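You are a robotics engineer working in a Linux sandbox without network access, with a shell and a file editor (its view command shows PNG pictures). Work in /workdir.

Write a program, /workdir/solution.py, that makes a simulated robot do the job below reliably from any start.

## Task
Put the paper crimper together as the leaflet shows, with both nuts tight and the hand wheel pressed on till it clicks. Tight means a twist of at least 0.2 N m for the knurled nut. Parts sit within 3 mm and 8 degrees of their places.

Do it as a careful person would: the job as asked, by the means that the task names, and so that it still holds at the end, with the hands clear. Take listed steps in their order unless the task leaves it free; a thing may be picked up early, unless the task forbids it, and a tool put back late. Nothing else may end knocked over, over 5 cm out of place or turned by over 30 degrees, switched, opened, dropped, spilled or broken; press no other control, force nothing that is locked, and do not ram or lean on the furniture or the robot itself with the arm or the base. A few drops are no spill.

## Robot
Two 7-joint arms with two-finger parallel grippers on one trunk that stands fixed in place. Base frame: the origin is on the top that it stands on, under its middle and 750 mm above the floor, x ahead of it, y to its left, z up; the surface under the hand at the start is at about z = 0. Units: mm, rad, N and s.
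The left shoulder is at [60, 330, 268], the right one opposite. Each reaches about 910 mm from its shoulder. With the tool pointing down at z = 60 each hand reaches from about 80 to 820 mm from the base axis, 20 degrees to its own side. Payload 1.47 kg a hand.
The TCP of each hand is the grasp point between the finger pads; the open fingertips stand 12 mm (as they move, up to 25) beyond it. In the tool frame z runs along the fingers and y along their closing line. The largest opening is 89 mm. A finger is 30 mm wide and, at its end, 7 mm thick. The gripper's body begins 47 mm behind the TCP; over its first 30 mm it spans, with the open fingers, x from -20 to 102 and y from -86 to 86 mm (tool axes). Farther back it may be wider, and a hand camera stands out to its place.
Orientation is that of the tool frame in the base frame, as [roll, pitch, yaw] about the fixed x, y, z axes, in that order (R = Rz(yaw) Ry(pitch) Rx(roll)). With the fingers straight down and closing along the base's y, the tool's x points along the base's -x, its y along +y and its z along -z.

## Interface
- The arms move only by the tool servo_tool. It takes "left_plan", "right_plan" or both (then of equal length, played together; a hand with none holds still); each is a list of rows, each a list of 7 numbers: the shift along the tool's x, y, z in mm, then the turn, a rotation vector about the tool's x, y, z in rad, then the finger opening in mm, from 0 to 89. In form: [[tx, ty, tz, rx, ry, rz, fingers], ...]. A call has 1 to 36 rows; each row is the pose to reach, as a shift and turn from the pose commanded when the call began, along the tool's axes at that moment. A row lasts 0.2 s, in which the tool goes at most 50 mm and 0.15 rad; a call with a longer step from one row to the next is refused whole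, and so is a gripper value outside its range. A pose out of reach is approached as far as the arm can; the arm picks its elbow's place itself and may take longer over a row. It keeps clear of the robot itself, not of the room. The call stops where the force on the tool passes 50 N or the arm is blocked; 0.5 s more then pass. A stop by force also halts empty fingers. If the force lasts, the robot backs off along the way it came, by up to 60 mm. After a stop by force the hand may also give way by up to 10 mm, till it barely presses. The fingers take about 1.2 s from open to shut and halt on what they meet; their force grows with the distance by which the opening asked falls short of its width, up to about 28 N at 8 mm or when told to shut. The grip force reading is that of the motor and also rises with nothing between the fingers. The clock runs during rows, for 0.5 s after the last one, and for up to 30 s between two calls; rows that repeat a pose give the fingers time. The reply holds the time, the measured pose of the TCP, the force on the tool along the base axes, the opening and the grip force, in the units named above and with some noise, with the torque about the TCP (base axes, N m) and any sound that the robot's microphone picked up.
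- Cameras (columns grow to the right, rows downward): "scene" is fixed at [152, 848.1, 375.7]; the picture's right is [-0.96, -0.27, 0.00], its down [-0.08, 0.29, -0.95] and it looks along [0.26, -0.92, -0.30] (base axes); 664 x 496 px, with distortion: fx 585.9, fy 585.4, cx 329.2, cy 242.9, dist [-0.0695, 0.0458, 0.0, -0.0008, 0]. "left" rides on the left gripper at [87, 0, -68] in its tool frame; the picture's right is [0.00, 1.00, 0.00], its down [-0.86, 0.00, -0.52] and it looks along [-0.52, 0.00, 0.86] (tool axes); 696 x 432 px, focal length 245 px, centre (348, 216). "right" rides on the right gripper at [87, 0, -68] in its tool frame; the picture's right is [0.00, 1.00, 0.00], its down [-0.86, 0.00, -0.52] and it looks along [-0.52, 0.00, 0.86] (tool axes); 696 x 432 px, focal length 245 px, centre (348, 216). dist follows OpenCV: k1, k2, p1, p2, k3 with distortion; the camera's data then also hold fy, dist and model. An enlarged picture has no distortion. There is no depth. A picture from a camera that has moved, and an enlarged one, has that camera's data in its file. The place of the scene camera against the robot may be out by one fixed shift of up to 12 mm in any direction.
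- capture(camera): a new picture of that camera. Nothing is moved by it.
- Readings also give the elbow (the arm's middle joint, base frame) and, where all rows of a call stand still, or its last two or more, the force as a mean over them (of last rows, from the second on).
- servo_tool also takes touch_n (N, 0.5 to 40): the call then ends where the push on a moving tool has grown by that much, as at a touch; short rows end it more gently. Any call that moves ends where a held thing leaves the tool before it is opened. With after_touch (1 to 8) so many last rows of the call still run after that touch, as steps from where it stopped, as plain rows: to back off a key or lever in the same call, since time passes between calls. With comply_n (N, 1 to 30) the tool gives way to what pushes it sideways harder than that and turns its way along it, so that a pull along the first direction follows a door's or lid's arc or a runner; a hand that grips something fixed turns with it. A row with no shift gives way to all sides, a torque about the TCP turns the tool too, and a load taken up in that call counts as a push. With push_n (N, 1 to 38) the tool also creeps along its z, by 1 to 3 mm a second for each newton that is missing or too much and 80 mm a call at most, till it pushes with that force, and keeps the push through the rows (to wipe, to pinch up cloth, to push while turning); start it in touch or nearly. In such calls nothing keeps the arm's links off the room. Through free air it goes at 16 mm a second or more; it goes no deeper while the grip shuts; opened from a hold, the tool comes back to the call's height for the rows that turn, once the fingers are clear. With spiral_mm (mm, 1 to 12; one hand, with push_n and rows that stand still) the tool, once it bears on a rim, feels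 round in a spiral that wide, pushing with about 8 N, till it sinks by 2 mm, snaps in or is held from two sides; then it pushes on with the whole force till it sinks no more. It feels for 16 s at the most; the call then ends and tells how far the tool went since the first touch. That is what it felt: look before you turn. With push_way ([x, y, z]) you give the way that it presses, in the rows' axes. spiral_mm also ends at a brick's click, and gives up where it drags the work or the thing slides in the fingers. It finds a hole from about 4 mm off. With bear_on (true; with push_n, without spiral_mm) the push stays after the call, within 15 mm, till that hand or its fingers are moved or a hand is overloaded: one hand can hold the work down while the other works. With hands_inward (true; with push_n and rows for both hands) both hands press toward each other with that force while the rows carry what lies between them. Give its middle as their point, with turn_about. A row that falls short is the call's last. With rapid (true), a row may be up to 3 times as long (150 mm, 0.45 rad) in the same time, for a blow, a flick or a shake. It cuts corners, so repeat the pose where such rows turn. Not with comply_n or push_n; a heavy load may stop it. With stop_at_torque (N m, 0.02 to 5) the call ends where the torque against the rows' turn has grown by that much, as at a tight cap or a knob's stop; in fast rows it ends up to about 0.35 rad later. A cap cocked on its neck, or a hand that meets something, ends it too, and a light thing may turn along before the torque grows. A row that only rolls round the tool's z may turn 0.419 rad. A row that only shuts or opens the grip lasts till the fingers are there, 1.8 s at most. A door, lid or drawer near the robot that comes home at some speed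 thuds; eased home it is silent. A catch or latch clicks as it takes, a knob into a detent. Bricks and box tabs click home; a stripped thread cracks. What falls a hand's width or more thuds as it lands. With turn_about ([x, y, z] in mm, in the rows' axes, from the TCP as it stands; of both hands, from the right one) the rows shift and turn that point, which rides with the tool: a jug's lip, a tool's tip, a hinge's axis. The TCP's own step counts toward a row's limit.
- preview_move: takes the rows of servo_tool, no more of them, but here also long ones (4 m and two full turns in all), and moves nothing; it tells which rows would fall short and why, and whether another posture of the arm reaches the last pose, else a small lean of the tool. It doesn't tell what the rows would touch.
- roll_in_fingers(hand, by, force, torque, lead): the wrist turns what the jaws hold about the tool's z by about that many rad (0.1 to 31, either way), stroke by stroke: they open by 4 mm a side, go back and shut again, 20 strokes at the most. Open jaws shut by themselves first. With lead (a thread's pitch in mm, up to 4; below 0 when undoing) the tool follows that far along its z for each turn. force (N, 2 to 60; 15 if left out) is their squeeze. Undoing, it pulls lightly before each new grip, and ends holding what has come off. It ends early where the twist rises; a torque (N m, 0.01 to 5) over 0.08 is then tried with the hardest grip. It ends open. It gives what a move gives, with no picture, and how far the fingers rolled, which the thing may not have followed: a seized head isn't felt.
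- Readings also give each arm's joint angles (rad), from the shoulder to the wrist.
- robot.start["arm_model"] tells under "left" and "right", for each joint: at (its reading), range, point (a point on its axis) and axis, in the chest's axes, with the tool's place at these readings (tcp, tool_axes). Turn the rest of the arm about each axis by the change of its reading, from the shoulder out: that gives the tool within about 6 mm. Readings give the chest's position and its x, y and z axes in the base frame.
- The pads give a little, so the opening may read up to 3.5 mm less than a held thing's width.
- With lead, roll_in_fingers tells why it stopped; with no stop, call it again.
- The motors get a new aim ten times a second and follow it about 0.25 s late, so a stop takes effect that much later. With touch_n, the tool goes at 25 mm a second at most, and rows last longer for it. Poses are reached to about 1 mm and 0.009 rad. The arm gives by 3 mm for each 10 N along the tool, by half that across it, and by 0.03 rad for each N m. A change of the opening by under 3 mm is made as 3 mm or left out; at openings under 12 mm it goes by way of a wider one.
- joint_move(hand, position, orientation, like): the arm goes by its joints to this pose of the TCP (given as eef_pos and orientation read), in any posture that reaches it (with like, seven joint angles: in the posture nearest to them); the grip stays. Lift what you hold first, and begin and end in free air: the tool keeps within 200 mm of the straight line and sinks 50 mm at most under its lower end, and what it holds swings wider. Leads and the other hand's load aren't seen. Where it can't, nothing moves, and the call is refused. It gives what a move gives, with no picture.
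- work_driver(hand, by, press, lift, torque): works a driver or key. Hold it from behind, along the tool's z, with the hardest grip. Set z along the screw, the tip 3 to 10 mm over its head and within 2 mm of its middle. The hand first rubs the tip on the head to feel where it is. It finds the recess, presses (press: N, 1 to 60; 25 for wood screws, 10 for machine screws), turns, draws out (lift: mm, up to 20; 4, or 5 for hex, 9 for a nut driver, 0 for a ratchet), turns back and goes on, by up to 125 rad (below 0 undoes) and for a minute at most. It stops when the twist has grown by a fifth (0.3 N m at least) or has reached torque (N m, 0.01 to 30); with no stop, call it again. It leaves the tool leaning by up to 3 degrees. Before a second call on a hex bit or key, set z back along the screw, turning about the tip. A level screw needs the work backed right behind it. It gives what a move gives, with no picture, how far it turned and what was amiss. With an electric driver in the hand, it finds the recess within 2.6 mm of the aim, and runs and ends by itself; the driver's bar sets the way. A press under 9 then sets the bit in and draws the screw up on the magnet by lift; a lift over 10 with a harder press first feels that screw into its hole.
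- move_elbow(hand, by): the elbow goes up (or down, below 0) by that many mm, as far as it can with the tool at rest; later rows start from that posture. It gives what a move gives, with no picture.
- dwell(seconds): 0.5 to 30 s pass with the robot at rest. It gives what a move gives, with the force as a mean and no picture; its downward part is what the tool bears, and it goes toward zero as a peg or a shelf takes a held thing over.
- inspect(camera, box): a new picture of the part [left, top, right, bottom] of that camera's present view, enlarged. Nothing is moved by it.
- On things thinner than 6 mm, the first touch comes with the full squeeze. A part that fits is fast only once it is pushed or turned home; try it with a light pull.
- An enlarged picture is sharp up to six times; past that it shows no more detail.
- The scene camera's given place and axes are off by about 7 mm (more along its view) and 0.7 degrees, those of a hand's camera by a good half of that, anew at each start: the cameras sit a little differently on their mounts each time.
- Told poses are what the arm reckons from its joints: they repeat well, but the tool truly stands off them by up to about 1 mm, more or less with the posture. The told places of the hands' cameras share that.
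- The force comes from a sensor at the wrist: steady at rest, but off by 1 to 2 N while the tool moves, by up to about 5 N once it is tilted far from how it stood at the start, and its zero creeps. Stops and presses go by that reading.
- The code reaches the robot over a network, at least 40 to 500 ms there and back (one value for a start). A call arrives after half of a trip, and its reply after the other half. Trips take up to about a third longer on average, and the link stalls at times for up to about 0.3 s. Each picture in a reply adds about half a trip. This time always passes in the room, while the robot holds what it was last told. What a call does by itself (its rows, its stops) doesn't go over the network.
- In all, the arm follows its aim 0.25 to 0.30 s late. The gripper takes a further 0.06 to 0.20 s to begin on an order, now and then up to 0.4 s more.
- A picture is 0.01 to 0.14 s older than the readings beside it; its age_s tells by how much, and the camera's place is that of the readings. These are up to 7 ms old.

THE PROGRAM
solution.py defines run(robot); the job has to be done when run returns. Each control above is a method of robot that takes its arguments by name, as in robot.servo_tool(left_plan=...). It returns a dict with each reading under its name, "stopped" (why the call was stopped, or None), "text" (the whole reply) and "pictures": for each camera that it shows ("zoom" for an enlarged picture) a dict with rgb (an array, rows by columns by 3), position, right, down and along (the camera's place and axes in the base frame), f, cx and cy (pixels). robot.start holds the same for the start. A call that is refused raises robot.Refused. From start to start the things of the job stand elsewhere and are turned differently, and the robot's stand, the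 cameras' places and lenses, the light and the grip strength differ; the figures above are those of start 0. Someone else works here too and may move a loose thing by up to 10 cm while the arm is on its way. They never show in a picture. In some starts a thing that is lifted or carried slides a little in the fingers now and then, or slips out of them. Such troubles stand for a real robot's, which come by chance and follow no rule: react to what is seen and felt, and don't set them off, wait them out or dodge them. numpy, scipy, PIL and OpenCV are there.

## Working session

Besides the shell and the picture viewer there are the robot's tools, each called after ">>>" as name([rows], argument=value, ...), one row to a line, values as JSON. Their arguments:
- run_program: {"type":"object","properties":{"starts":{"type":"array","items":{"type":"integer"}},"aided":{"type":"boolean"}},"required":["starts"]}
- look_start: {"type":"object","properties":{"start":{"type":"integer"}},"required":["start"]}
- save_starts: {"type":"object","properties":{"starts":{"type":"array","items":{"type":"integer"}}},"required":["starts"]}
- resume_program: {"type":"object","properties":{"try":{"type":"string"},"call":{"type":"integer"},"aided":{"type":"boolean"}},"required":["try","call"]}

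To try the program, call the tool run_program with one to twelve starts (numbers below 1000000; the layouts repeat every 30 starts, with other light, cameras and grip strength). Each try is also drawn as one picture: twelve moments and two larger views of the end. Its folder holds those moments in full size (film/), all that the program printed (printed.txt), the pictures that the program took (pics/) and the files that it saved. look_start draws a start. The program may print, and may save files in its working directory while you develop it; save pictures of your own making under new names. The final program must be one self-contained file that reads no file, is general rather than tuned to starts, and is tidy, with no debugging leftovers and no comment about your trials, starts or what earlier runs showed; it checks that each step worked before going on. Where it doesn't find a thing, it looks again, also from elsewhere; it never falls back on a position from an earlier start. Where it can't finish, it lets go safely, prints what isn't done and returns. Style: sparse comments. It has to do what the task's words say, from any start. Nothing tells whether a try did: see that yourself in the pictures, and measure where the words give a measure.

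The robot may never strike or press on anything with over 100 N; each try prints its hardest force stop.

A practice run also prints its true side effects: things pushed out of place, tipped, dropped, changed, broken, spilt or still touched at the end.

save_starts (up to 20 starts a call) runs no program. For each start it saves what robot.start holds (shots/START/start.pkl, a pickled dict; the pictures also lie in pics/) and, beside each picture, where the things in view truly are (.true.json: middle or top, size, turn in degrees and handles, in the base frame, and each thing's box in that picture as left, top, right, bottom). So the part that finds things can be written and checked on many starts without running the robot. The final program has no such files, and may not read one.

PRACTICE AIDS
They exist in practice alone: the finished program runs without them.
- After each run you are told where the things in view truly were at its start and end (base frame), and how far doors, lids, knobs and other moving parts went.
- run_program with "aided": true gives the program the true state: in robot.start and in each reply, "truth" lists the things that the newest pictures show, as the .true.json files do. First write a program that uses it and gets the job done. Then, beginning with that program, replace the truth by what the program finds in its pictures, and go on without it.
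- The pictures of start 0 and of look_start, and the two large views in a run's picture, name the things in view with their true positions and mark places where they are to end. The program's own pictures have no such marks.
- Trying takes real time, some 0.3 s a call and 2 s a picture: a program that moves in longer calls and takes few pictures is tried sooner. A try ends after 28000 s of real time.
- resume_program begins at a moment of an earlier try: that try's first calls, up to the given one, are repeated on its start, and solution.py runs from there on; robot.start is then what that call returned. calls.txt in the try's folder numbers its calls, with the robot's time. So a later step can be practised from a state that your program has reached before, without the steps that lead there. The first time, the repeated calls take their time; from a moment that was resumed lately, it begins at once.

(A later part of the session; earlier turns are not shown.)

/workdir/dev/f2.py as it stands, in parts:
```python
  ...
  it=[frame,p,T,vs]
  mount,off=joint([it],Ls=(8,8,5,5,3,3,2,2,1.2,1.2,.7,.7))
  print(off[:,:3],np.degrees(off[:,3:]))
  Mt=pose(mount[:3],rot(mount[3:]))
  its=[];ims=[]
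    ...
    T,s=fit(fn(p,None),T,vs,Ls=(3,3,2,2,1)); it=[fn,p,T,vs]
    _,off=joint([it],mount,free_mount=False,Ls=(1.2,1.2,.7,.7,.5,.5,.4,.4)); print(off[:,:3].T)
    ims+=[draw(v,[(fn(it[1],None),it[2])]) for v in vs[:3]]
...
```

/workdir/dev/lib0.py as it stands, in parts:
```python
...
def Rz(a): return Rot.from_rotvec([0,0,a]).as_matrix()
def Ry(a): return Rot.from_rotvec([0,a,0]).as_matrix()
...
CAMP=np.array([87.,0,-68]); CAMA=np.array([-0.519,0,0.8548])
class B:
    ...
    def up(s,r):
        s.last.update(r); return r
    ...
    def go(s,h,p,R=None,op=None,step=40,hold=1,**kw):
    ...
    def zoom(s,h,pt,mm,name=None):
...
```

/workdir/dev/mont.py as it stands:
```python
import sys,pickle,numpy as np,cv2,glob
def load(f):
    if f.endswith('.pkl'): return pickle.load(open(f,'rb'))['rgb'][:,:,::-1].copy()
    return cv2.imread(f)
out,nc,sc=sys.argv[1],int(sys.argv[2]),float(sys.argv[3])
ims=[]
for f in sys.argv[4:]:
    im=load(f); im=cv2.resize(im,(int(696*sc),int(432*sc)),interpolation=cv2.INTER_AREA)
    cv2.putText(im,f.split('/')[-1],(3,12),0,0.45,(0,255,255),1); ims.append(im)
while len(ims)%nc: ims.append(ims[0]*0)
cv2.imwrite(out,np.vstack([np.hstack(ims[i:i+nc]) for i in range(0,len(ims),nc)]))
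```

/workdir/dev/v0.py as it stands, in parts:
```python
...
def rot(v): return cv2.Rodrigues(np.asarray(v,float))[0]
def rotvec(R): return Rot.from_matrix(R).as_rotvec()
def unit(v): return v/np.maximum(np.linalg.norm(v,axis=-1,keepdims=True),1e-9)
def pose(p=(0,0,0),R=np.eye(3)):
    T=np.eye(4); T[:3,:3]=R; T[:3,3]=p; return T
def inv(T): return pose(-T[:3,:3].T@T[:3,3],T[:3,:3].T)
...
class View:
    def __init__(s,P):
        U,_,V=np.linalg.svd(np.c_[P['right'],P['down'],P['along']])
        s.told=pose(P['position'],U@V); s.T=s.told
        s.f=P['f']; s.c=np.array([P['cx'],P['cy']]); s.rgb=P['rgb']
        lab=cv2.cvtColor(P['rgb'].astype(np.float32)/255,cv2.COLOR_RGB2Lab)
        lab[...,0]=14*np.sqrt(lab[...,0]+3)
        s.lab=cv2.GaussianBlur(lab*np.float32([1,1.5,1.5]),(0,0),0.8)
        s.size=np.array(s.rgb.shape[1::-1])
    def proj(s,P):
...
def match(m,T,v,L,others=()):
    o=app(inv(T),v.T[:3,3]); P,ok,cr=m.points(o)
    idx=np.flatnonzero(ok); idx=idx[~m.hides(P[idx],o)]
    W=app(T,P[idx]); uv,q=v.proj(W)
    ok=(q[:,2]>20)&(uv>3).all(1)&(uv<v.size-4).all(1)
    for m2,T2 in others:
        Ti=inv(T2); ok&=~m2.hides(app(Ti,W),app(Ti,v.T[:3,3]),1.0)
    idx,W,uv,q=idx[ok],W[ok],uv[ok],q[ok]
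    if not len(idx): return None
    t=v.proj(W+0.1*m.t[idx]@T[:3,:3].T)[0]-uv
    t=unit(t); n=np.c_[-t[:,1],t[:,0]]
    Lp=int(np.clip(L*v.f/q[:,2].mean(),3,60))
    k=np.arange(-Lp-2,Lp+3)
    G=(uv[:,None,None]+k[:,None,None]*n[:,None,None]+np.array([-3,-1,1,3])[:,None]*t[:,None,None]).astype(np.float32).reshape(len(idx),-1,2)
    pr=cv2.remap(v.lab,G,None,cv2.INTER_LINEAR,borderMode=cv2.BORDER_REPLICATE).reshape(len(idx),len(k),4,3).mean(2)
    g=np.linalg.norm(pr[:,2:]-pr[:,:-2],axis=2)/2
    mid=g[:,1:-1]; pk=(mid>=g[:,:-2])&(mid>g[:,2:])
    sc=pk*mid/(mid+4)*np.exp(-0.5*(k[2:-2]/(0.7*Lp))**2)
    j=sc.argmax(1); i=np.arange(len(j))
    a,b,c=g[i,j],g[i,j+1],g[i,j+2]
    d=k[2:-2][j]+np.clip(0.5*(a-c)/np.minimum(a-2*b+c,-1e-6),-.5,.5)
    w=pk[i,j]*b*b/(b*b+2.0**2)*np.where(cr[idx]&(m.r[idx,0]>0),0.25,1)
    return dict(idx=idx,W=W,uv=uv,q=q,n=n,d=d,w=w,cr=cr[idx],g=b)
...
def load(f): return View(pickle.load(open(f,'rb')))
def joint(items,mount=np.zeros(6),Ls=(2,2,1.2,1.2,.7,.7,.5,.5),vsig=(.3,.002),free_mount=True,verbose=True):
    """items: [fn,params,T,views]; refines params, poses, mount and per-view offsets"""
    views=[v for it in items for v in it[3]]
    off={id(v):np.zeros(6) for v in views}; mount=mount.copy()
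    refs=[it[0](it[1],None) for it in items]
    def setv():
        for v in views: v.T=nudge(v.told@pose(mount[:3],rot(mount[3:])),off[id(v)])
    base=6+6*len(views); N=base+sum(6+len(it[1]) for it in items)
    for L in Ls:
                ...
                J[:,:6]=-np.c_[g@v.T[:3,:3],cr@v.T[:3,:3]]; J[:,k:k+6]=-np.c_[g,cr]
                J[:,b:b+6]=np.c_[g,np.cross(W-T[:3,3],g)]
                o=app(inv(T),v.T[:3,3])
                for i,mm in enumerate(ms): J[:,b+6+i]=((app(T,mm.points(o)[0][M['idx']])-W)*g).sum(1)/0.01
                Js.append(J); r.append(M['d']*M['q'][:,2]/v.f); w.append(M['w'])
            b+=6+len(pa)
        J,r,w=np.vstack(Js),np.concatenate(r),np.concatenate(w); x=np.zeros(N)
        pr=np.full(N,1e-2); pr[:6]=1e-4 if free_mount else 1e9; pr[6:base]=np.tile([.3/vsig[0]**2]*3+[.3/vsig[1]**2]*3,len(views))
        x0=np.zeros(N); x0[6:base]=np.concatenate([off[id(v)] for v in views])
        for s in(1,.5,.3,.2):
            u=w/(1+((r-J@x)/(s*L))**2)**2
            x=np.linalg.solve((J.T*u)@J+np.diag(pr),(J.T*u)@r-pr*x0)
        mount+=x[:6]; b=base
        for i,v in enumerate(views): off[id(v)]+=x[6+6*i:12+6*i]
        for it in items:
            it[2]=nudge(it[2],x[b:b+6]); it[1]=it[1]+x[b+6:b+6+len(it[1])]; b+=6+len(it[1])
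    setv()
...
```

View /workdir/pics/t.png

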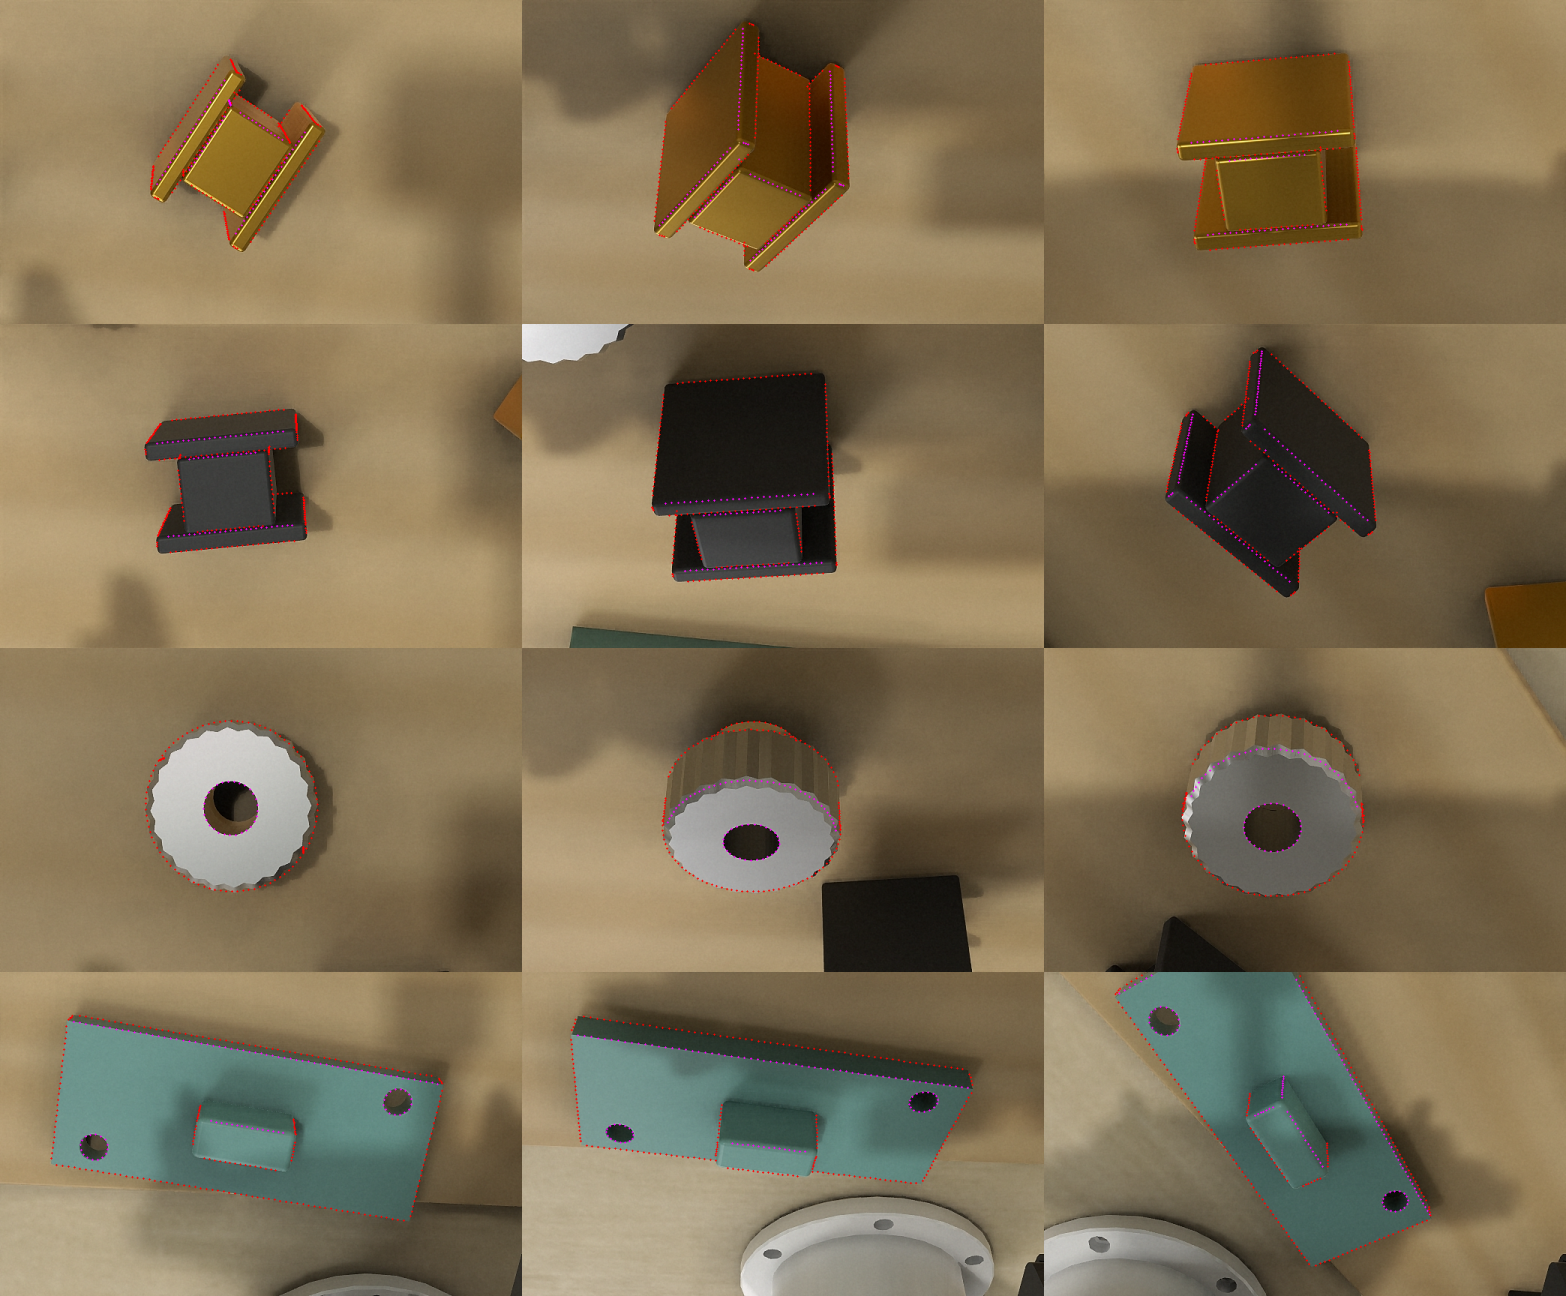

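```bash
cd /workdir/dev; python3 - <<'E'
s=open('v0.py').read()
s=s.replace("""        lab=cv2.cvtColor(P['rgb'].astype(np.float32)/255,cv2.COLOR_RGB2Lab)
        lab[...,0]=14*np.sqrt(lab[...,0]+3)
        s.lab=cv2.GaussianBlur(lab*np.float32([1,1.5,1.5]),(0,0),0.8)
""","""        s.lab=cv2.GaussianBlur(cv2.transform(P['rgb'].astype(np.float32),np.array([[.33,.34,.33],[.9,-.9,0],[.35,.35,-.7]])),(0,0),0.8)
""")
s=s.replace("""    mid=g[:,1:-1]; pk=(mid>=g[:,:-2])&(mid>g[:,2:])
    sc=pk*mid/(mid+4)""","""    mid=g[:,1:-1]; pk=(mid>=g[:,:-2])&(mid>g[:,2:]); rel=mid*60/(pr[:,2:-2,0]+30)
    sc=pk*rel/(rel+4)""")
s=s.replace("w=pk[i,j]*b*b/(b*b+2.0**2)","b=rel[i,j]\n    w=pk[i,j]*b*b/(b*b+2.0**2)")
s=s.replace("free_mount=True,verbose=True","free_mount=True,verbose=True,fixed=()")
s=s.replace("        x0=np.zeros(N);","        for f in fixed: pr[base+6+f]=1e9\n        x0=np.zeros(N);")
open('v0.py','w').write(s)
s=open('f2.py').read()
s=s.replace("Ls=(8,8,5,5,3,3,2,2,1.2,1.2,.7,.7))","Ls=(8,8,5,5,3,3,2,2,1.2,1.2,.7,.7),fixed=(0,1))").replace("  print(off[:,:3],np.degrees(off[:,3:]))\n","  print(off.std(0))\n").replace("; print(off[:,:3].T)","")
open('f2.py','w').write(s)
E
python3 f2.py; python3 mont.py ../pics/t.png 2 .8 ../runs/007_start0/fing{89,46,20}.pkl $(ls ../runs/007_start0/pics/*zoom.png | tail -1)
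```

```text
mount [4.956 0.875 0.774] [-0.355 -0.037 -0.549] med res 0.07735704367764434
[150.    110.      9.077  50.159  17.138  11.872  17.696 108.123  17.247   3.984   0.609   1.007 134.647  50.193] [259.972 -31.925   2.985] [  -0.291    0.099 -172.036]
[0.075 0.084 0.1   0.001 0.001 0.001]
mount [4.956 0.875 0.774] [-0.356 -0.037 -0.549] med res 0.045541798335395664
[19.784 25.92  25.934  3.373 15.481  0.792 26.434] [ 302.86  -315.9     21.056] [  -0.137    0.024 -120.238]
mount [4.956 0.875 0.774] [-0.356 -0.037 -0.549] med res 0.04077380036862559
[19.64  26.041 26.038  3.204 15.658  0.807 26.108] [ 284.664 -252.02    21.306] [  -0.266    0.058 -171.739]
mount [4.956 0.875 0.774] [-0.355 -0.037 -0.549] med res 0.13326843037769895
[13.016  6.262  8.377  4.352 18.628  0.689] [ 325.735 -224.091   18.052] [ 0.526 -0.557 -7.744]
mount [4.956 0.875 0.774] [-0.355 -0.037 -0.549] med res 0.028014838178897005
[128.419  52.043   9.033  31.904  14.309  28.336   2.271  50.129  17.235   4.75 ] [ 187.549 -275.485    8.251] [ -0.274   0.294 -97.266]
```

View /workdir/pics/t.png

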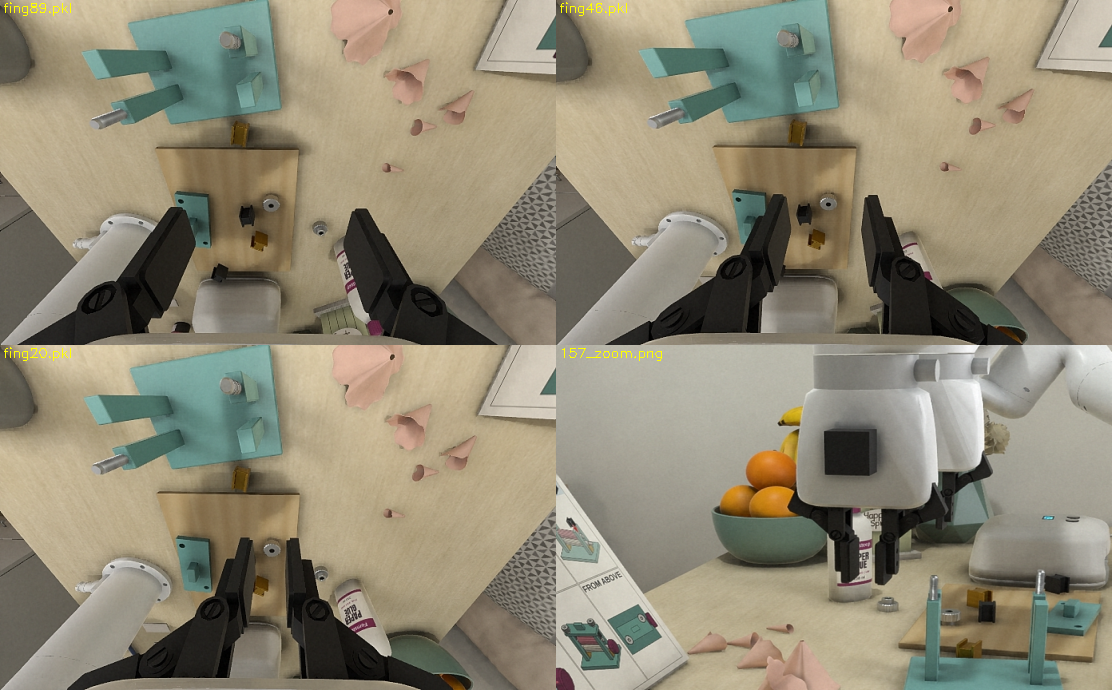

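```bash
cd /workdir/dev; cat > k0.py <<'E'
from v0 import *
DOWN=np.diag([-1.,1,-1])
class Chain:
    def __init__(s,start,h):
        m=start['arm_model'][h]; C=np.array(start['chest axes']).T; c=np.array(start['chest position'])
        s.q0=np.array(m['at']); s.lim=np.array(m['range']); s.pt=np.array(m['point'])@C.T+c; s.ax=unit(np.array(m['axis'])@C.T)
        U,_,V=np.linalg.svd(C@np.array(m['tool_axes']).T)
        s.T0=pose(C@m['tcp']+c,U@V)
    def fk(s,q):
        R=np.eye(3);t=np.zeros(3);P=np.empty((7,3));A=np.empty((7,3))
        for i in range(7):
            P[i]=R@s.pt[i]+t; A[i]=R@s.ax[i]
            R=R@rot(s.ax[i]*(q[i]-s.q0[i])); t=P[i]-R@s.pt[i]
        return pose(t,R)@s.T0,P,A
    def ik(s,T,q,rest=None,n=40):
        q=np.array(q,float)
        for i in range(n):
            F,P,A=s.fk(q); e=np.r_[(T[:3,3]-F[:3,3])/200,rotvec(T[:3,:3]@F[:3,:3].T)]
            J=np.r_[np.cross(A,F[:3,3]-P).T/200,A.T]
            Ji=J.T@np.linalg.inv(J@J.T+1e-4*np.eye(6)); d=Ji@e
            if rest is not None: d+=(np.eye(7)-Ji@J)@(np.array([0,0,.5,0,.1,0,0])*(rest-q))
            q+=d/max(1,np.abs(d).max()/.4)
            if np.abs(d).max()<1e-3: break
        return q,np.abs(e).max()<2e-3
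if __name__=='__main__':
    st=pickle.load(open('../shots/0/start.pkl','rb'))
    c=Chain(st,'right')
    print(c.fk(np.array([1.047, -2.012, -1.012, 3.159, -1.29, 1.824, 0.929]))[0][:3,3],c.fk(np.array([0.744, -1.621, -1.061, 2.953, -0.777, 1.686, 1.677]))[0][:3,3])
    T,P,A=c.fk(np.zeros(7)); print(T,P,A)
    for tilt in(0,-.3,.3,.8):
      for z in(25,100,200):
        for r in(100,125,150,200,250):
            q,ok=c.ik(pose([60+r,-330,z],rot(Z*3.14)@rot(Y*tilt)@DOWN),[0,-.3,0,2,0,1.2,0],np.zeros(7)); print(tilt,z,r,ok,q[[1,3,5]].round(2),end=' | ')
        print()
E
python3 k0.py
```

```text
[ 278.917 -302.368  129.227] [ 218.446 -330.5    129.843]
[[  -1.      -0.      -0.     -41.268]
 [   0.      -1.      -0.    -329.919]
 [  -0.      -0.       1.    1150.264]
 [   0.       0.       0.       1.   ]] [[  59.934 -329.912  267.9  ]
 [  59.934 -329.912  267.9  ]
 [  59.945 -329.948  560.933]
 [ 112.388 -329.919  560.962]
 [  34.882 -329.927  903.512]
 [  34.882 -329.927  903.512]
 [ -41.171 -329.917 1000.462]] [[ 0.  0.  1.]
 [ 0.  1.  0.]
 [-0. -0.  1.]
 [ 0.  1.  0.]
 [-0. -0.  1.]
 [ 0.  1. -0.]
 [-0. -0.  1.]]
0 25 100 False [-1.47  3.49  1.13] | 0 25 125 False [-2.08  3.58  1.64] | 0 25 150 True [-0.95  3.38  0.71] | 0 25 200 True [-0.47  3.19  0.42] | 0 25 250 True [-0.24  3.02  0.36] | 
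0 100 100 True [-2.06  3.35  1.85] | 0 100 125 True [-1.68  3.31  1.52] | 0 100 150 True [-1.36  3.25  1.25] | 0 100 200 True [-0.89  3.11  0.92] | 0 100 250 True [-0.59  2.97  0.76] | 
0 200 100 True [-1.63  3.    1.77] | 0 200 125 True [-1.48  2.98  1.64] | 0 200 150 True [-1.33  2.96  1.52] | 0 200 200 True [-1.04  2.88  1.31] | 0 200 250 True [-0.79  2.77  1.16] | 
-0.3 25 100 True [-0.74  3.27  0.91] | -0.3 25 125 True [-0.55  3.19  0.81] | -0.3 25 150 True [-0.41  3.1   0.75] | -0.3 25 200 True [-0.21  2.93  0.72] | -0.3 25 250 True [-0.05  2.76  0.73] | 
-0.3 100 100 True [-1.12  3.16  1.4 ] | -0.3 100 125 True [-0.92  3.09  1.27] | -0.3 100 150 True [-0.76  3.02  1.18] | -0.3 100 200 True [-0.5   2.87  1.07] | -0.3 100 250 True [-0.29  2.71  1.02] | 
-0.3 200 100 True [-1.17  2.89  1.73] | -0.3 200 125 True [-1.04  2.84  1.64] | -0.3 200 150 True [-0.91  2.79  1.56] | -0.3 200 200 True [-0.68  2.68  1.45] | -0.3 200 250 True [-0.48  2.54  1.38] | 
0.3 25 100 False [-2.34  3.58  1.64] | 0.3 25 125 False [-0.4   3.39 -0.09] | 0.3 25 150 True [-0.57  3.34 -0.4 ] | 0.3 25 200 True [-0.67  3.44  0.07] | 0.3 25 250 True [-0.26  3.25 -0.14] | 
0.3 100 100 True [-3.46  3.43  2.87] | 0.3 100 125 False [-3.78  3.54  3.1 ] | 0.3 100 150 False [-3.22  3.55  2.51] | 0.3 100 200 True [-1.65  3.4   1.1 ] | 0.3 100 250 True [-0.91  3.23  0.53] | 
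0.3 200 100 True [-2.18  3.1   1.92] | 0.3 200 125 True [-2.04  3.12  1.77] | 0.3 200 150 True [-1.87  3.12  1.6 ] | 0.3 200 200 True [-1.5   3.09  1.26] | 0.3 200 250 True [-1.15  3.01  0.99] | 
0.8 25 100 False [-1.56  3.51  0.82] | 0.8 25 125 True [-0.97  4.02 -0.71] | 0.8 25 150 True [-1.04  3.97 -0.59] | 0.8 25 200 True [-1.28  3.91 -0.29] | 0.8 25 250 True [ 0.99  3.18 -1.83] | 
0.8 100 100 True [-3.87  3.14  3.08] | 0.8 100 125 True [-4.08  3.22  3.2 ] | 0.8 100 150 False [-2.43  3.57  1.29] | 0.8 100 200 True [-0.11  3.62 -1.17] | 0.8 100 250 True [-0.75  3.57 -0.48] | 
0.8 200 100 True [-3.14  3.14  2.34] | 0.8 200 125 True [-3.19  3.22  2.31] | 0.8 200 150 True [-3.25  3.3   2.29] | 0.8 200 200 True [-3.44  3.47  2.31] | 0.8 200 250 True [-2.93  3.54  1.73] | 
```

```bash
cd /workdir/dev; cat > k1.py <<'E'
def ry(a):
    c,s=np.cos(a),np.sin(a); o=0*c
    return np.stack([c,o,s,o,o+1,o,-s,o,c],-1).reshape(*np.shape(a),3,3)
def rz(a):
    c,s=np.cos(a),np.sin(a); o=0*c
    return np.stack([c,-s,o,s,c,o,o,o,o+1],-1).reshape(*np.shape(a),3,3)
def wrap(a): return (a+np.pi)%(2*np.pi)-np.pi
UP,FORE=np.array([52.5,0,293]),np.array([-77.5,0,342.5])
LIM=np.array([[-3.054,3.054],[-2.025,2.059],[-3.054,3.054],[-.052,3.159],[-3.054,3.054],[-1.658,3.107],[-3.054,3.054]])
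def postures(h,T,n=120):
    sg=1 if h=='right' else -1; S=np.array([60,-330*sg,268.])
    q7=np.linspace(-3.05,3.05,n)
    R6=T[:3,:3]@rz(np.pi-q7); F=T[:3,3]-150*T[:3,2]
    W=F+R6@np.array([76,0,-97.]); d=W-S
    a,b=np.linalg.norm(UP),np.linalg.norm(FORE)
    with np.errstate(invalid='ignore'):
        q4=np.arccos(((d*d).sum(1)-a*a-b*b)/(2*a*b))+np.arctan2(UP[0],UP[2])-np.arctan2(FORE[0],FORE[2])
        v=ry(-q4)@UP+FORE; d6=np.einsum('nij,ni->nj',R6,d)
        c=np.arccos(v[:,2]/np.hypot(d6[:,0],d6[:,2]))
    out=[]
    for u in(-1,1):
        q6=wrap(np.arctan2(-d6[:,0],d6[:,2])+u*c)
        R5=R6@ry(-q6); d5=np.einsum('nij,ni->nj',R5,d)*np.sign(v[:,:1]); q5=-np.arctan2(d5[:,1],d5[:,0])
        R3=R5@rz(-q5)@ry(-q4); E=S+R3@UP
        for w in(-1,1):
            q2=w*np.arccos(np.clip(R3[:,2,2],-1,1)); q1=np.arctan2(w*R3[:,1,2],w*R3[:,0,2]); q3=np.arctan2(w*R3[:,2,1],-w*R3[:,2,0])
            out.append(np.c_[sg*q1,q2,sg*q3,q4,sg*q5,q6,sg*q7,E,W])
    out=np.vstack(out); m=np.minimum(out[:,:7]-LIM[:,0],LIM[:,1]-out[:,:7]).min(1)
    return np.c_[out,m][m>0]
E
cat > t1.py <<'E'
from k0 import *
exec(open('k1.py').read())
st=pickle.load(open('../shots/0/start.pkl','rb'))
for h in('left','right'):
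    c=Chain(st,h); T=pose([300,-100,100],rot([.2,.1,2])@DOWN); Q=postures(h,T); print(len(Q),max(np.abs(c.fk(q[:7])[0]-T).max() for q in Q))
for r in(120,150,180,210):
  for z in(25,120):
    Q=postures('right',pose([60+r,-330,z],rot(Z*3.14)@DOWN),48)
    Q=Q[(np.abs(Q[:,0])<2.6)&(Q[:,8]<=-330)]
    print(r,z); print(Q[np.argsort(-Q[:,9])][:7,[0,1,2,3,4,5,6,7,8,9,13]].round(2))
E
python3 t1.py
```

```text
105 0.22784958298274205
165 0.18163153395050813
120 25
[[   0.37   -0.18   -0.29    2.95    3.     -0.36   -2.92   63.59 -344.71  565.28    0.06]
 [   0.56   -0.19   -0.44    2.96    2.91   -0.37   -2.79   63.88 -353.74  564.69    0.14]
 [  -2.58    0.19    2.71    2.96    2.91   -0.37   -2.79   63.88 -353.74  564.69    0.14]
 [   0.73   -0.22   -0.55    2.97    2.83   -0.37   -2.66   64.36 -363.25  563.77    0.19]
 [  -2.41    0.22    2.59    2.97    2.83   -0.37   -2.66   64.36 -363.25  563.77    0.19]
 [  -2.27    0.24    2.49    2.98    2.74   -0.39   -2.53   65.13 -373.48  562.43    0.18]
 [   0.87   -0.24   -0.65    2.98    2.74   -0.39   -2.53   65.13 -373.48  562.43    0.18]]
120 120
[[   0.28   -0.56   -0.18    2.87    3.01   -0.82   -2.92  -43.73 -369.88  544.14    0.04]
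 [   0.45   -0.58   -0.28    2.88    2.94   -0.83   -2.79  -40.13 -393.66  540.99    0.11]
 [   0.6    -0.61   -0.37    2.89    2.86   -0.85   -2.66  -34.71 -417.71  536.22    0.19]
 [  -2.54    0.61    2.77    2.89    2.86   -0.85   -2.66  -34.71 -417.71  536.22    0.19]
 [  -2.39    0.65    2.69    2.9     2.79   -0.88   -2.53  -27.25 -442.1   529.59    0.26]
 [   0.75   -0.65   -0.45    2.9     2.79   -0.88   -2.53  -27.25 -442.1   529.59    0.26]
 [   0.89   -0.7    -0.53    2.91    2.72   -0.91   -2.4   -17.46 -466.79  520.77    0.25]]
150 25
[[   0.7    -0.09   -0.63    2.85    2.99   -0.37   -2.92   91.1  -344.27  563.69    0.07]
 [  -2.44    0.09    2.51    2.85    2.99   -0.37   -2.92   91.1  -344.27  563.69    0.07]
 [  -2.19    0.12    2.31    2.86    2.89   -0.38   -2.79   91.27 -353.07  563.12    0.16]
 [   0.95   -0.12   -0.83    2.86    2.89   -0.38   -2.79   91.27 -353.07  563.12    0.16]
 [   1.11   -0.15   -0.95    2.87    2.8    -0.38   -2.66   91.58 -362.4   562.21    0.25]
 [  -2.03    0.15    2.19    2.87    2.8    -0.38   -2.66   91.58 -362.4   562.21    0.25]
 [  -1.92    0.19    2.12    2.88    2.71   -0.4    -2.53   92.11 -372.5   560.86    0.28]]
150 120
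[[   0.34   -0.43   -0.24    2.78    3.     -0.78   -2.92   -7.12 -367.2   555.6     0.06]
 [   0.53   -0.46   -0.37    2.79    2.91   -0.8    -2.79   -4.23 -389.53  552.49    0.14]
 [   0.7    -0.5    -0.49    2.8     2.83   -0.82   -2.66    0.18 -412.34  547.73    0.22]
 [  -2.44    0.5     2.65    2.8     2.83   -0.82   -2.66    0.18 -412.34  547.73    0.22]
 [  -2.29    0.55    2.56    2.81    2.75   -0.84   -2.53    6.34 -435.77  541.01    0.31]
 [   0.85   -0.55   -0.59    2.81    2.75   -0.84   -2.53    6.34 -435.77  541.01    0.31]
 [   1.     -0.61   -0.67    2.82    2.66   -0.88   -2.4    14.56 -459.91  531.94    0.34]]
180 25
[[   1.75   -0.06   -1.69    2.75    2.98   -0.39   -2.92  115.74 -344.65  560.03    0.08]
 [  -1.39    0.06    1.45    2.75    2.98   -0.39   -2.92  115.74 -344.65  560.03    0.08]
 [  -1.45    0.1     1.55    2.76    2.88   -0.39   -2.79  115.87 -353.7   559.41    0.18]
 [   1.7    -0.1    -1.59    2.76    2.88   -0.39   -2.79  115.87 -353.7   559.41    0.18]
 [   1.67   -0.14   -1.53    2.77    2.78   -0.4    -2.66  116.13 -363.34  558.42    0.28]
 [  -1.47    0.14    1.61    2.77    2.78   -0.4    -2.66  116.13 -363.34  558.42    0.28]
 [  -1.48    0.18    1.66    2.78    2.68   -0.42   -2.53  116.59 -373.85  556.93    0.38]]
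180 120
[[   0.44   -0.32   -0.35    2.69    2.99   -0.76   -2.92   26.56 -365.38  561.66    0.07]
 [   0.66   -0.36   -0.51    2.69    2.89   -0.78   -2.79   28.97 -386.74  558.56    0.16]
 [  -2.48    0.36    2.63    2.69    2.89   -0.78   -2.79   28.97 -386.74  558.56    0.16]
 [   0.85   -0.41   -0.65    2.7     2.8    -0.8    -2.66   32.68 -408.72  553.77    0.25]
 [  -2.3     0.41    2.49    2.7     2.8    -0.8    -2.66   32.68 -408.72  553.77    0.25]
 [  -2.14    0.47    2.39    2.71    2.71   -0.83   -2.53   37.94 -431.53  546.95    0.34]
 [   1.     -0.47   -0.75    2.71    2.71   -0.83   -2.53   37.94 -431.53  546.95    0.34]]
210 25
[[   0.06   -0.42   -0.1     3.16   -0.11    0.4     0.06  -11.09 -339.58  556.89    0.  ]
 [   0.19   -0.43   -0.32    3.15   -0.32    0.42    0.19  -11.32 -359.98  555.44    0.01]
 [   2.51   -0.11   -2.45    2.65    2.97   -0.41   -2.92  138.4  -345.56  554.73    0.09]
 [  -0.63    0.11    0.69    2.65    2.97   -0.41   -2.92  138.4  -345.56  554.73    0.09]
 [  -0.86    0.14    0.96    2.65    2.86   -0.42   -2.79  138.53 -355.2   554.01    0.19]
 [   2.28   -0.14   -2.19    2.65    2.86   -0.42   -2.79  138.53 -355.2   554.01    0.19]
 [   2.13   -0.17   -2.      2.66    2.76   -0.43   -2.66  138.79 -365.5   552.85    0.3 ]]
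210 120
[[   0.62   -0.23   -0.53    2.59    2.98   -0.76   -2.92   57.73 -364.25  563.68    0.08]
 [  -2.52    0.23    2.61    2.59    2.98   -0.76   -2.92   57.73 -364.25  563.68    0.08]
 [  -2.27    0.28    2.41    2.6     2.88   -0.77   -2.79   59.82 -385.01  560.54    0.18]
 [   0.87   -0.28   -0.73    2.6     2.88   -0.77   -2.79   59.82 -385.01  560.54    0.18]
 [   1.06   -0.34   -0.87    2.61    2.78   -0.79   -2.66   63.07 -406.51  555.65    0.28]
 [  -2.08    0.34    2.27    2.61    2.78   -0.79   -2.66   63.07 -406.51  555.65    0.28]
 [  -1.94    0.41    2.18    2.62    2.68   -0.82   -2.53   67.7  -429.    548.62    0.37]]
```

```bash
cd /workdir/dev; cat > e1.py <<'E'
exec(open('/workdir/dev/k1.py').read()) if False else None
def pose(p,R):
    T=np.eye(4); T[:3,:3]=R; T[:3,3]=p; return T
def run(robot):
    b=B(robot)
    def jm(h,p,R,pick=None):
        Q=postures(h,pose(p,R)); q0=np.array(b.last[h+'_joint angles'])
        cost=-np.minimum(Q[:,13],.35)*3-Q[:,9]/200+np.abs(Q[:,:7]-q0).sum(1)*.1
        if pick: cost+=10*~pick(Q)
        q=Q[cost.argmin(),:7]; t=time.time(); t0=b.last['time_s']
        try:
            r=b.up(robot.joint_move(hand=h,position=[float(x) for x in p],orientation=[float(x) for x in Rot.from_matrix(R).as_euler('xyz')],like=[float(x) for x in q]))
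            print('jm',np.round(q,2),'got',np.round(r[h+'_joint angles'],2),np.round(b.pose(h)[0]-p,1),r['stopped'],round(r['time_s']-t0,1),round(time.time()-t,1))
        except robot.Refused as e: print('refused',np.round(q,2),e)
    def lk(h,t,dist,yaw,pitch,mm,name):
        R=Rz(yaw)@Ry(pitch)@DOWN
        p=np.array(t,float)-dist*(R@CAMA)-R@CAMP
        jm(h,p+[0,0,60],R); b.go(h,p,R,hold=2)
        b.zoom(h,t,mm,name)
        b.go(h,p+[0,0,80],R)
    jm('right',[300,-300,260],Rz(3.1)@DOWN)
    for yaw in(3.1,1.57,-1.57,0.8):
        R=Rz(yaw)@DOWN
        jm('right',[181,-350,200],R,lambda Q:Q[:,5]<0)
        for z in(120,65,200):
            r=b.go('right',[181,-350,z],R); print('  ',np.round(b.pose('right')[0],1),np.round(r['right_joint angles'],2))
        if yaw==3.1: print(robot.preview_move(right_plan=[[0,0,100,0,0,0,89],[0,0,180,0,0,0,89],[-100,0,180,0,0,0,89]]))
    jm('right',[300,-300,260],Rz(3.1)@DOWN,lambda Q:Q[:,5]>0)
    F=[225,-3,80]
    for k,(yaw,pitch,d) in enumerate(((1,.3,250),(2.5,-.2,330),(4,0.3,280),(5,-.3,250),(3.3,.5,350))):
        lk('left',F,d,yaw,pitch,80,f'fr{k}')
    for nm,t,mm,ds in(('dr',[184,304,23],55,230),('tr',[274,313,23],50,210),('hw',[293,190,22],35,190)):
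        for j,(yaw,pitch) in enumerate(((3.1,-.1),(3.1,-.6),(1.7,-0.2),(4.6,-0.3),(2.4,0.1))):
            lk('left',t,ds,yaw,pitch,mm,f'{nm}{j}')
    jm('left',[300,60,260],Rz(3.14)@DOWN)
    jm('right',[300,-160,330],Rz(1.57)@Ry(-1.0)@DOWN)
    for op,yaw in((89,3.14),(20,3.14),(20,1.57),(46,1.57),(89,1.57)):
        b.go('left',[300,60,260],Rz(yaw)@DOWN,op=op,hold=6)
        b.zoom('right',[300,60,330],130,f'gr{op}_{yaw}')
        pickle.dump((b.pose('left'),b.last['left_opening']),open(f'grp{op}_{yaw}.pk','wb'))
E
sed -i 1d e1.py; cat lib0.py k1.py e1.py > ../solution.py
```

```text
(no output)
```

>>> run_program(starts=[2])

```text
start 2: the program ran to its end; ended at 157 s after 111 calls; force stops 0; side effects: none; picture: runs/008_start2/film.png
truly, at the start (base frame, mm): crimper frame middle [225.0, -3.0, 70.0], turned 98.0 degrees; bearing block middle [335.0, -212.0, 22.0], turned 141.0 degrees; pressure block middle [292.0, -144.0, 22.0], turned -64.0 degrees; bearing block middle [358.0, -419.0, 22.0], turned 160.0 degrees; pressure block middle [285.0, -375.0, 22.0], turned -149.0 degrees; drive roller middle [184.0, 304.0, 23.0], turned 179.0 degrees; top roller middle [274.0, 313.0, 23.0], turned 179.0 degrees; bridge plate middle [189.0, -227.0, 23.0], turned 160.0 degrees; knurled nut middle [186.0, -371.0, 19.0], turned -8.0 degrees; knurled nut middle [189.0, -420.0, 19.0], turned 166.0 degrees; hand wheel middle [293.0, 190.0, 22.0], turned -19.0 degrees; glue nozzle middle [480.0, -345.0, 169.0], turned to 120.0 degrees (shut 0.0, open 120.0); glue bottle collar middle [480.0, -345.0, 150.0], turned -128.0 degrees; wide three-petal cone middle [432.0, 96.0, 18.0], its own corners [[397.0, 130.0, 16.0], [405.0, 57.0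, 9.0], [423.0, 57.0, 30.0], [458.0, 102.0, 3.0]], 49% lying open; leaflet middle [668.0, 180.0, 133.0], turned -90.0 degrees; narrow three-petal cone middle [429.0, 14.0, 27.0], its own corners [[403.0, 43.0, 2.0], [417.0, -24.0, 2.0], [454.0, -14.0, 2.0], [460.0, 41.0, 1.0]], 67% lying open
truly, at the end (base frame, mm): crimper frame middle [225.0, -3.0, 70.0], turned 98.0 degrees; bearing block middle [335.0, -212.0, 22.0], turned 141.0 degrees; pressure block middle [292.0, -144.0, 22.0], turned -64.0 degrees; bearing block middle [358.0, -419.0, 22.0], turned 160.0 degrees; pressure block middle [285.0, -375.0, 22.0], turned -149.0 degrees; drive roller middle [184.0, 304.0, 23.0], turned 179.0 degrees; top roller middle [274.0, 313.0, 23.0], turned 179.0 degrees; bridge plate middle [189.0, -227.0, 23.0], turned 160.0 degrees; knurled nut middle [186.0, -371.0, 19.0], turned -8.0 degrees; knurled nut middle [189.0, -420.0, 19.0], turned 166.0 degrees; hand wheel middle [293.0, 190.0, 22.0], turned -19.0 degrees; wide three-petal cone middle [432.0, 96.0, 18.0], its own corners [[397.0, 130.0, 16.0], [405.0, 57.0, 9.0], [423.0, 57.0, 30.0], [458.0, 102.0, 3.0]], 49% lying open; narrow three-petal cone middle [429.0, 14.0, 27.0], its own corners [[403.0, 43.0, 2.0], [417.0, -24.0, 2.0], [454.0, -14.0, 2.0], [460.0, 41.0, 1.0]], 67% lying open; glue nozzle middle [480.0, -345.0, 169.0], turned to 120.0 degrees (shut 0.0, open 120.0); glue bottle collar middle [480.0, -345.0, 150.0], turned -128.0 degrees; wide two-petal cone middle [496.0, -36.0, 11.0], its own corners [[466.0, -28.0, 23.0], [486.0, -63.0, 1.0], [497.0, -70.0, 15.0], [514.0, -21.0, 4.0]], 47% lying open
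truly, parts that move: glue nozzle turns from 0 (shut) to 120 (open) degrees: 120 at the start, 120 to 120 on the way, 120 at the end; thirty second key slides from 0 (shut) to 2 (open) mm: -0 at the start, -0 to -0 on the way, -0 at the end; sixty second key slides from 0 (shut) to 2 (open) mm: -0 at the start, -0 to -0 on the way, -0 at the end
 1.66 0.35] [0.4 0.1 0.4] None 2.7 2.5
jm [ 0.87 -0.27  0.34  2.04 -0.18  1.5   2.08] got [ 0.83 -0.28  0.38  2.04 -0.17  1.5   2.07] [-0.3  0.3 -0.1] None 2.7 2.6
jm [ 0.82 -0.95  0.14  2.73  0.25  1.08  2.69] got [ 0.78 -0.95  0.17  2.73  0.28  1.09  2.66] [-0.3  0.  -0.2] None 1.6 1.7
jm [ 1.23 -0.42  0.21  2.06 -0.42  1.5   1.61] got [ 1.18 -0.42  0.26  2.06 -0.4   1.5   1.6 ] [-0.4  0.3  0. ] None 2.0 1.9
jm [ 0.45 -1.09 -0.23  2.84 -0.18  1.48  0.33] got [ 0.48 -1.1  -0.26  2.84 -0.19  1.49  0.35] [-0.   0.4 -0.5] None 2.2 3.2
jm [ 0.52 -0.26 -0.4   2.46 -0.03  1.51  0.13] got [ 0.53 -0.25 -0.42  2.46 -0.03  1.52  0.13] [ 0.4  0.  -0.3] None 1.8 2.3
jm [ 0.93 -1.1  -0.13  2.86 -0.22  1.55 -0.54] got [ 0.94 -1.1  -0.13  2.86 -0.23  1.55 -0.53] [-0.6 -0.1 -0.6] None 1.7 1.7
jm [-0.7  -1.14  0.01  2.9   0.21  1.6   0.74] got [-0.7  -1.14  0.    2.9   0.21  1.6   0.75] [-0.   0.4  0.2] None 2.7 2.7
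refused [-0.79 -0.87  0.44  2.71 -2.69 -1.25  1.77] it found no way there; nothing moved
jm [ 0.07 -0.68  0.01  2.72  0.01  1.21  0.03] got [ 0.06 -0.68  0.01  2.72  0.01  1.21  0.02] [-0.2  0.1 -0.2] None 1.7 2.0
jm [-0.88  0.02  0.94  2.23  0.    1.5   0.03] got [-0.71  0.02  0.77  2.23  0.    1.5   0.02] [ 0.6 -0.6  0.1] None 1.8 2.6
jm [ 0.18 -0.8   0.23  2.79 -0.02  1.23 -1.1 ] got [ 0.2  -0.8   0.21  2.79 -0.03  1.23 -1.09] [-0.4  0.2 -0.4] None 2.0 2.0
jm [-0.49 -0.75  0.06  2.79  0.31  1.28  0.9 ] got [-0.49 -0.76  0.06  2.79  0.31  1.28  0.9 ] [-0.4  0.1 -0.3] None 3.1 3.2
jm [-0.89 -0.5   0.64  2.51 -2.7  -1.03  1.87] got [-0.9  -0.51  0.65  2.52 -2.69 -1.04  1.86] [-0.4 -0.1  0.1] None 5.0 5.1
jm [-1.39 -0.75  1.39  2.25 -2.38 -1.29  2.69] got [-1.4  -0.79  1.38  2.25 -2.36 -1.31  2.66] [-0.4 -0.3  0.2] None 1.6 1.5
jm [-0.86  0.29  1.25  2.16 -0.04  1.46  0.44] got [-0.82  0.26  1.21  2.16 -0.01  1.46  0.41] [-0.5  0.   0.3] None 4.1 3.9
jm [ 0.35 -0.46  0.35  2.6   0.01  1.11 -0.79] got [ 0.36 -0.46  0.35  2.6   0.01  1.12 -0.79] [-0.4 -0.2  0.3] None 2.1 2.5
jm [-0.41 -0.15  0.42  2.44 -2.69 -0.93 -1.97] got [-0.37 -0.15  0.38  2.44 -2.69 -0.93 -1.97] [ 0.2  0.1 -0.2] None 3.8 4.4
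jm [-0.7  -0.38  0.97  2.39 -2.69 -0.93  2.38] got [-0.74 -0.41  1.    2.4  -2.66 -0.94  2.34] [0.1 0.  0.1] None 5.6 6.8
jm [ 0.39 -0.42  0.39  2.33  0.17  1.21  0.69] got [ 0.4  -0.42  0.38  2.33  0.16  1.22  0.7 ] [-0.1  0.1 -0.5] None 4.0 3.7
jm [ 0.   -0.84 -0.1   2.69  0.93  1.45  1.31] got [ 0.01 -0.84 -0.1   2.7   0.93  1.45  1.31] [-0.2 -0.3  0. ] None 2.0 2.3
```

```bash
cd /workdir; cat runs/008_start2/printed.txt | cut -c1-900 | head -40
```

```text
jm [ 1.42 -0.57 -0.87  2.27  2.7  -1.3  -2.33] got [ 1.43 -0.58 -0.87  2.27  2.69 -1.3  -2.33] [-0.3 -0.1 -0.4] None 4.5 4.8
refused [ 0.96 -0.93 -0.52  2.76  2.71 -1.28 -2.33] it found no way there; nothing moved
   [ 180.6 -350.1  121.1] [ 1.23 -1.02 -0.76  2.97  2.44 -1.15 -2.  ]
   [ 180.7 -350.7   86.1] [ 1.24 -0.93 -0.87  3.03  2.33 -1.01 -1.96]
   [ 180.6 -350.6  121.2] [ 1.24 -1.02 -0.77  2.96  2.44 -1.16 -2.  ]
{'stopped': None, 'text': "right hand would fall short: row 1, 2, 3 (row 1: the arm would meet the robot's body; short by 65.0 mm and 0.0 rad; no clear posture reaches the last pose from here)", 'right hand would fall short': "row 1, 2, 3 (row 1: the arm would meet the robot's body; short by 65.0 mm and 0.0 rad; no clear posture reaches the last pose from here)", 'pictures': {}}
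refused [ 0.97 -0.94 -0.52  2.76  2.71 -1.28 -0.79] it found no way there; nothing moved
   [ 181.6 -349.9  120.7] [ 1.08 -0.88 -0.7   2.94  2.52 -1.05 -1.19]
   [ 181.6 -349.8  120.7] [ 1.08 -0.88 -0.7   2.94  2.52 -1.05 -1.19]
   [ 181.6 -349.8  120.7] [ 1.08 -0.88 -0.7   2.94  2.52 -1.05 -1.19]
refused [ 0.96 -0.93 -0.52  2.76  2.71 -1.27  2.33] it found no way there; nothing moved
   [ 180.9 -349.8  120.1] [ 1.43 -1.24 -0.84  3.01  2.33 -1.33 -2.53]
   [ 180.9 -349.8  120.2] [ 1.43 -1.24 -0.84  3.01  2.33 -1.33 -2.53]
   [ 180.9 -349.8  120.2] [ 1.43 -1.24 -0.84  3.01  2.33 -1.33 -2.53]
refused [ 0.97 -0.94 -0.52  2.76  2.71 -1.28 -0.03] it found no way there; nothing moved
   [ 180.9 -349.9  119.9] [ 1.09 -0.9  -0.71  2.95  2.51 -1.06 -1.18]
   [ 180.8 -349.9  119.9] [ 1.09 -0.9  -0.71  2.95  2.51 -1.06 -1.18]
   [ 180.8 -349.9  119.9] [ 1.09 -0.9  -0.71  2.95  2.51 -1.06 -1.18]
jm [ 0.23 -0.85 -0.08  2.62 -0.06  1.37  0.23] got [ 0.21 -0.85 -0.07  2.63 -0.05  1.36  0.22] [0.3 0.1 0. ] None 3.8 4.1
jm [ 0.65 -0.48  0.24  2.34  0.43  1.21 -1.41] got [ 0.66 -0.49  0.23  2.35  0.43  1.2  -1.41] [-0.7  0.  -0.6] None 2.2 2.1
jm [0.88 0.2  0.1  1.46 0.05 1.67 0.33] got [0.79 0.2  0.2  1.46 0.02 1.66 0.35] [0.4 0.1 0.4] None 2.7 2.5
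jm [ 0.87 -0.27  0.34  2.04 -0.18  1.5   2.08] got [ 0.83 -0.28  0.38  2.04 -0.17  1.5   2.07] [-0.3  0.3 -0.1] None 2.7 2.6
jm [ 0.82 -0.95  0.14  2.73  0.25  1.08  2.69] got [ 0.78 -0.95  0.17  2.73  0.28  1.09  2.66] [-0.3  0.  -0.2] None 1.6 1.7
jm [ 1.23 -0.42  0.21  2.06 -0.42  1.5   1.61] got [ 1.18 -0.42  0.26  2.06 -0.4   1.5   1.6 ] [-0.4  0.3  0. ] None 2.0 1.9
jm [ 0.45 -1.09 -0.23  2.84 -0.18  1.48  0.33] got [ 0.48 -1.1  -0.26  2.84 -0.19  1.49  0.35] [-0.   0.4 -0.5] None 2.2 3.2
jm [ 0.52 -0.26 -0.4   2.46 -0.03  1.51  0.13] got [ 0.53 -0.25 -0.42  2.46 -0.03  1.52  0.13] [ 0.4  0.  -0.3] None 1.8 2.3
jm [ 0.93 -1.1  -0.13  2.86 -0.22  1.55 -0.54] got [ 0.94 -1.1  -0.13  2.86 -0.23  1.55 -0.53] [-0.6 -0.1 -0.6] None 1.7 1.7
jm [-0.7  -1.14  0.01  2.9   0.21  1.6   0.74] got [-0.7  -1.14  0.    2.9   0.21  1.6   0.75] [-0.   0.4  0.2] None 2.7 2.7
refused [-0.79 -0.87  0.44  2.71 -2.69 -1.25  1.77] it found no way there; nothing moved
jm [ 0.07 -0.68  0.01  2.72  0.01  1.21  0.03] got [ 0.06 -0.68  0.01  2.72  0.01  1.21  0.02] [-0.2  0.1 -0.2] None 1.7 2.0
jm [-0.88  0.02  0.94  2.23  0.    1.5   0.03] got [-0.71  0.02  0.77  2.23  0.    1.5   0.02] [ 0.6 -0.6  0.1] None 1.8 2.6
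jm [ 0.18 -0.8   0.23  2.79 -0.02  1.23 -1.1 ] got [ 0.2  -0.8   0.21  2.79 -0.03  1.23 -1.09] [-0.4  0.2 -0.4] None 2.0 2.0
jm [-0.49 -0.75  0.06  2.79  0.31  1.28  0.9 ] got [-0.49 -0.76  0.06  2.79  0.31  1.28  0.9 ] [-0.4  0.1 -0.3] None 3.1 3.2
jm [-0.89 -0.5   0.64  2.51 -2.7  -1.03  1.87] got [-0.9  -0.51  0.65  2.52 -2.69 -1.04  1.86] [-0.4 -0.1  0.1] None 5.0 5.1
jm [-1.39 -0.75  1.39  2.25 -2.38 -1.29  2.69] got [-1.4  -0.79  1.38  2.25 -2.36 -1.31  2.66] [-0.4 -0.3  0.2] None 1.6 1.5
jm [-0.86  0.29  1.25  2.16 -0.04  1.46  0.44] got [-0.82  0.26  1.21  2.16 -0.01  1.46  0.41] [-0.5  0.   0.3] None 4.1 3.9
jm [ 0.35 -0.46  0.35  2.6   0.01  1.11 -0.79] got [ 0.36 -0.46  0.35  2.6   0.01  1.12 -0.79] [-0.4 -0.2  0.3] None 2.1 2.5
jm [-0.41 -0.15  0.42  2.44 -2.69 -0.93 -1.97] got [-0.37 -0.15  0.38  2.44 -2.69 -0.93 -1.97] [ 0.2  0.1 -0.2] None 3.8 4.4
jm [-0.7  -0.38  0.97  2.39 -2.69 -0.93  2.38] got [-0.74 -0.41  1.    2.4  -2.66 -0.94  2.34] [0.1 0.  0.1] None 5.6 6.8
jm [ 0.39 -0.42  0.39  2.33  0.17  1.21  0.69] got [ 0.4  -0.42  0.38  2.33  0.16  1.22  0.7 ] [-0.1  0.1 -0.5] None 4.0 3.7
```

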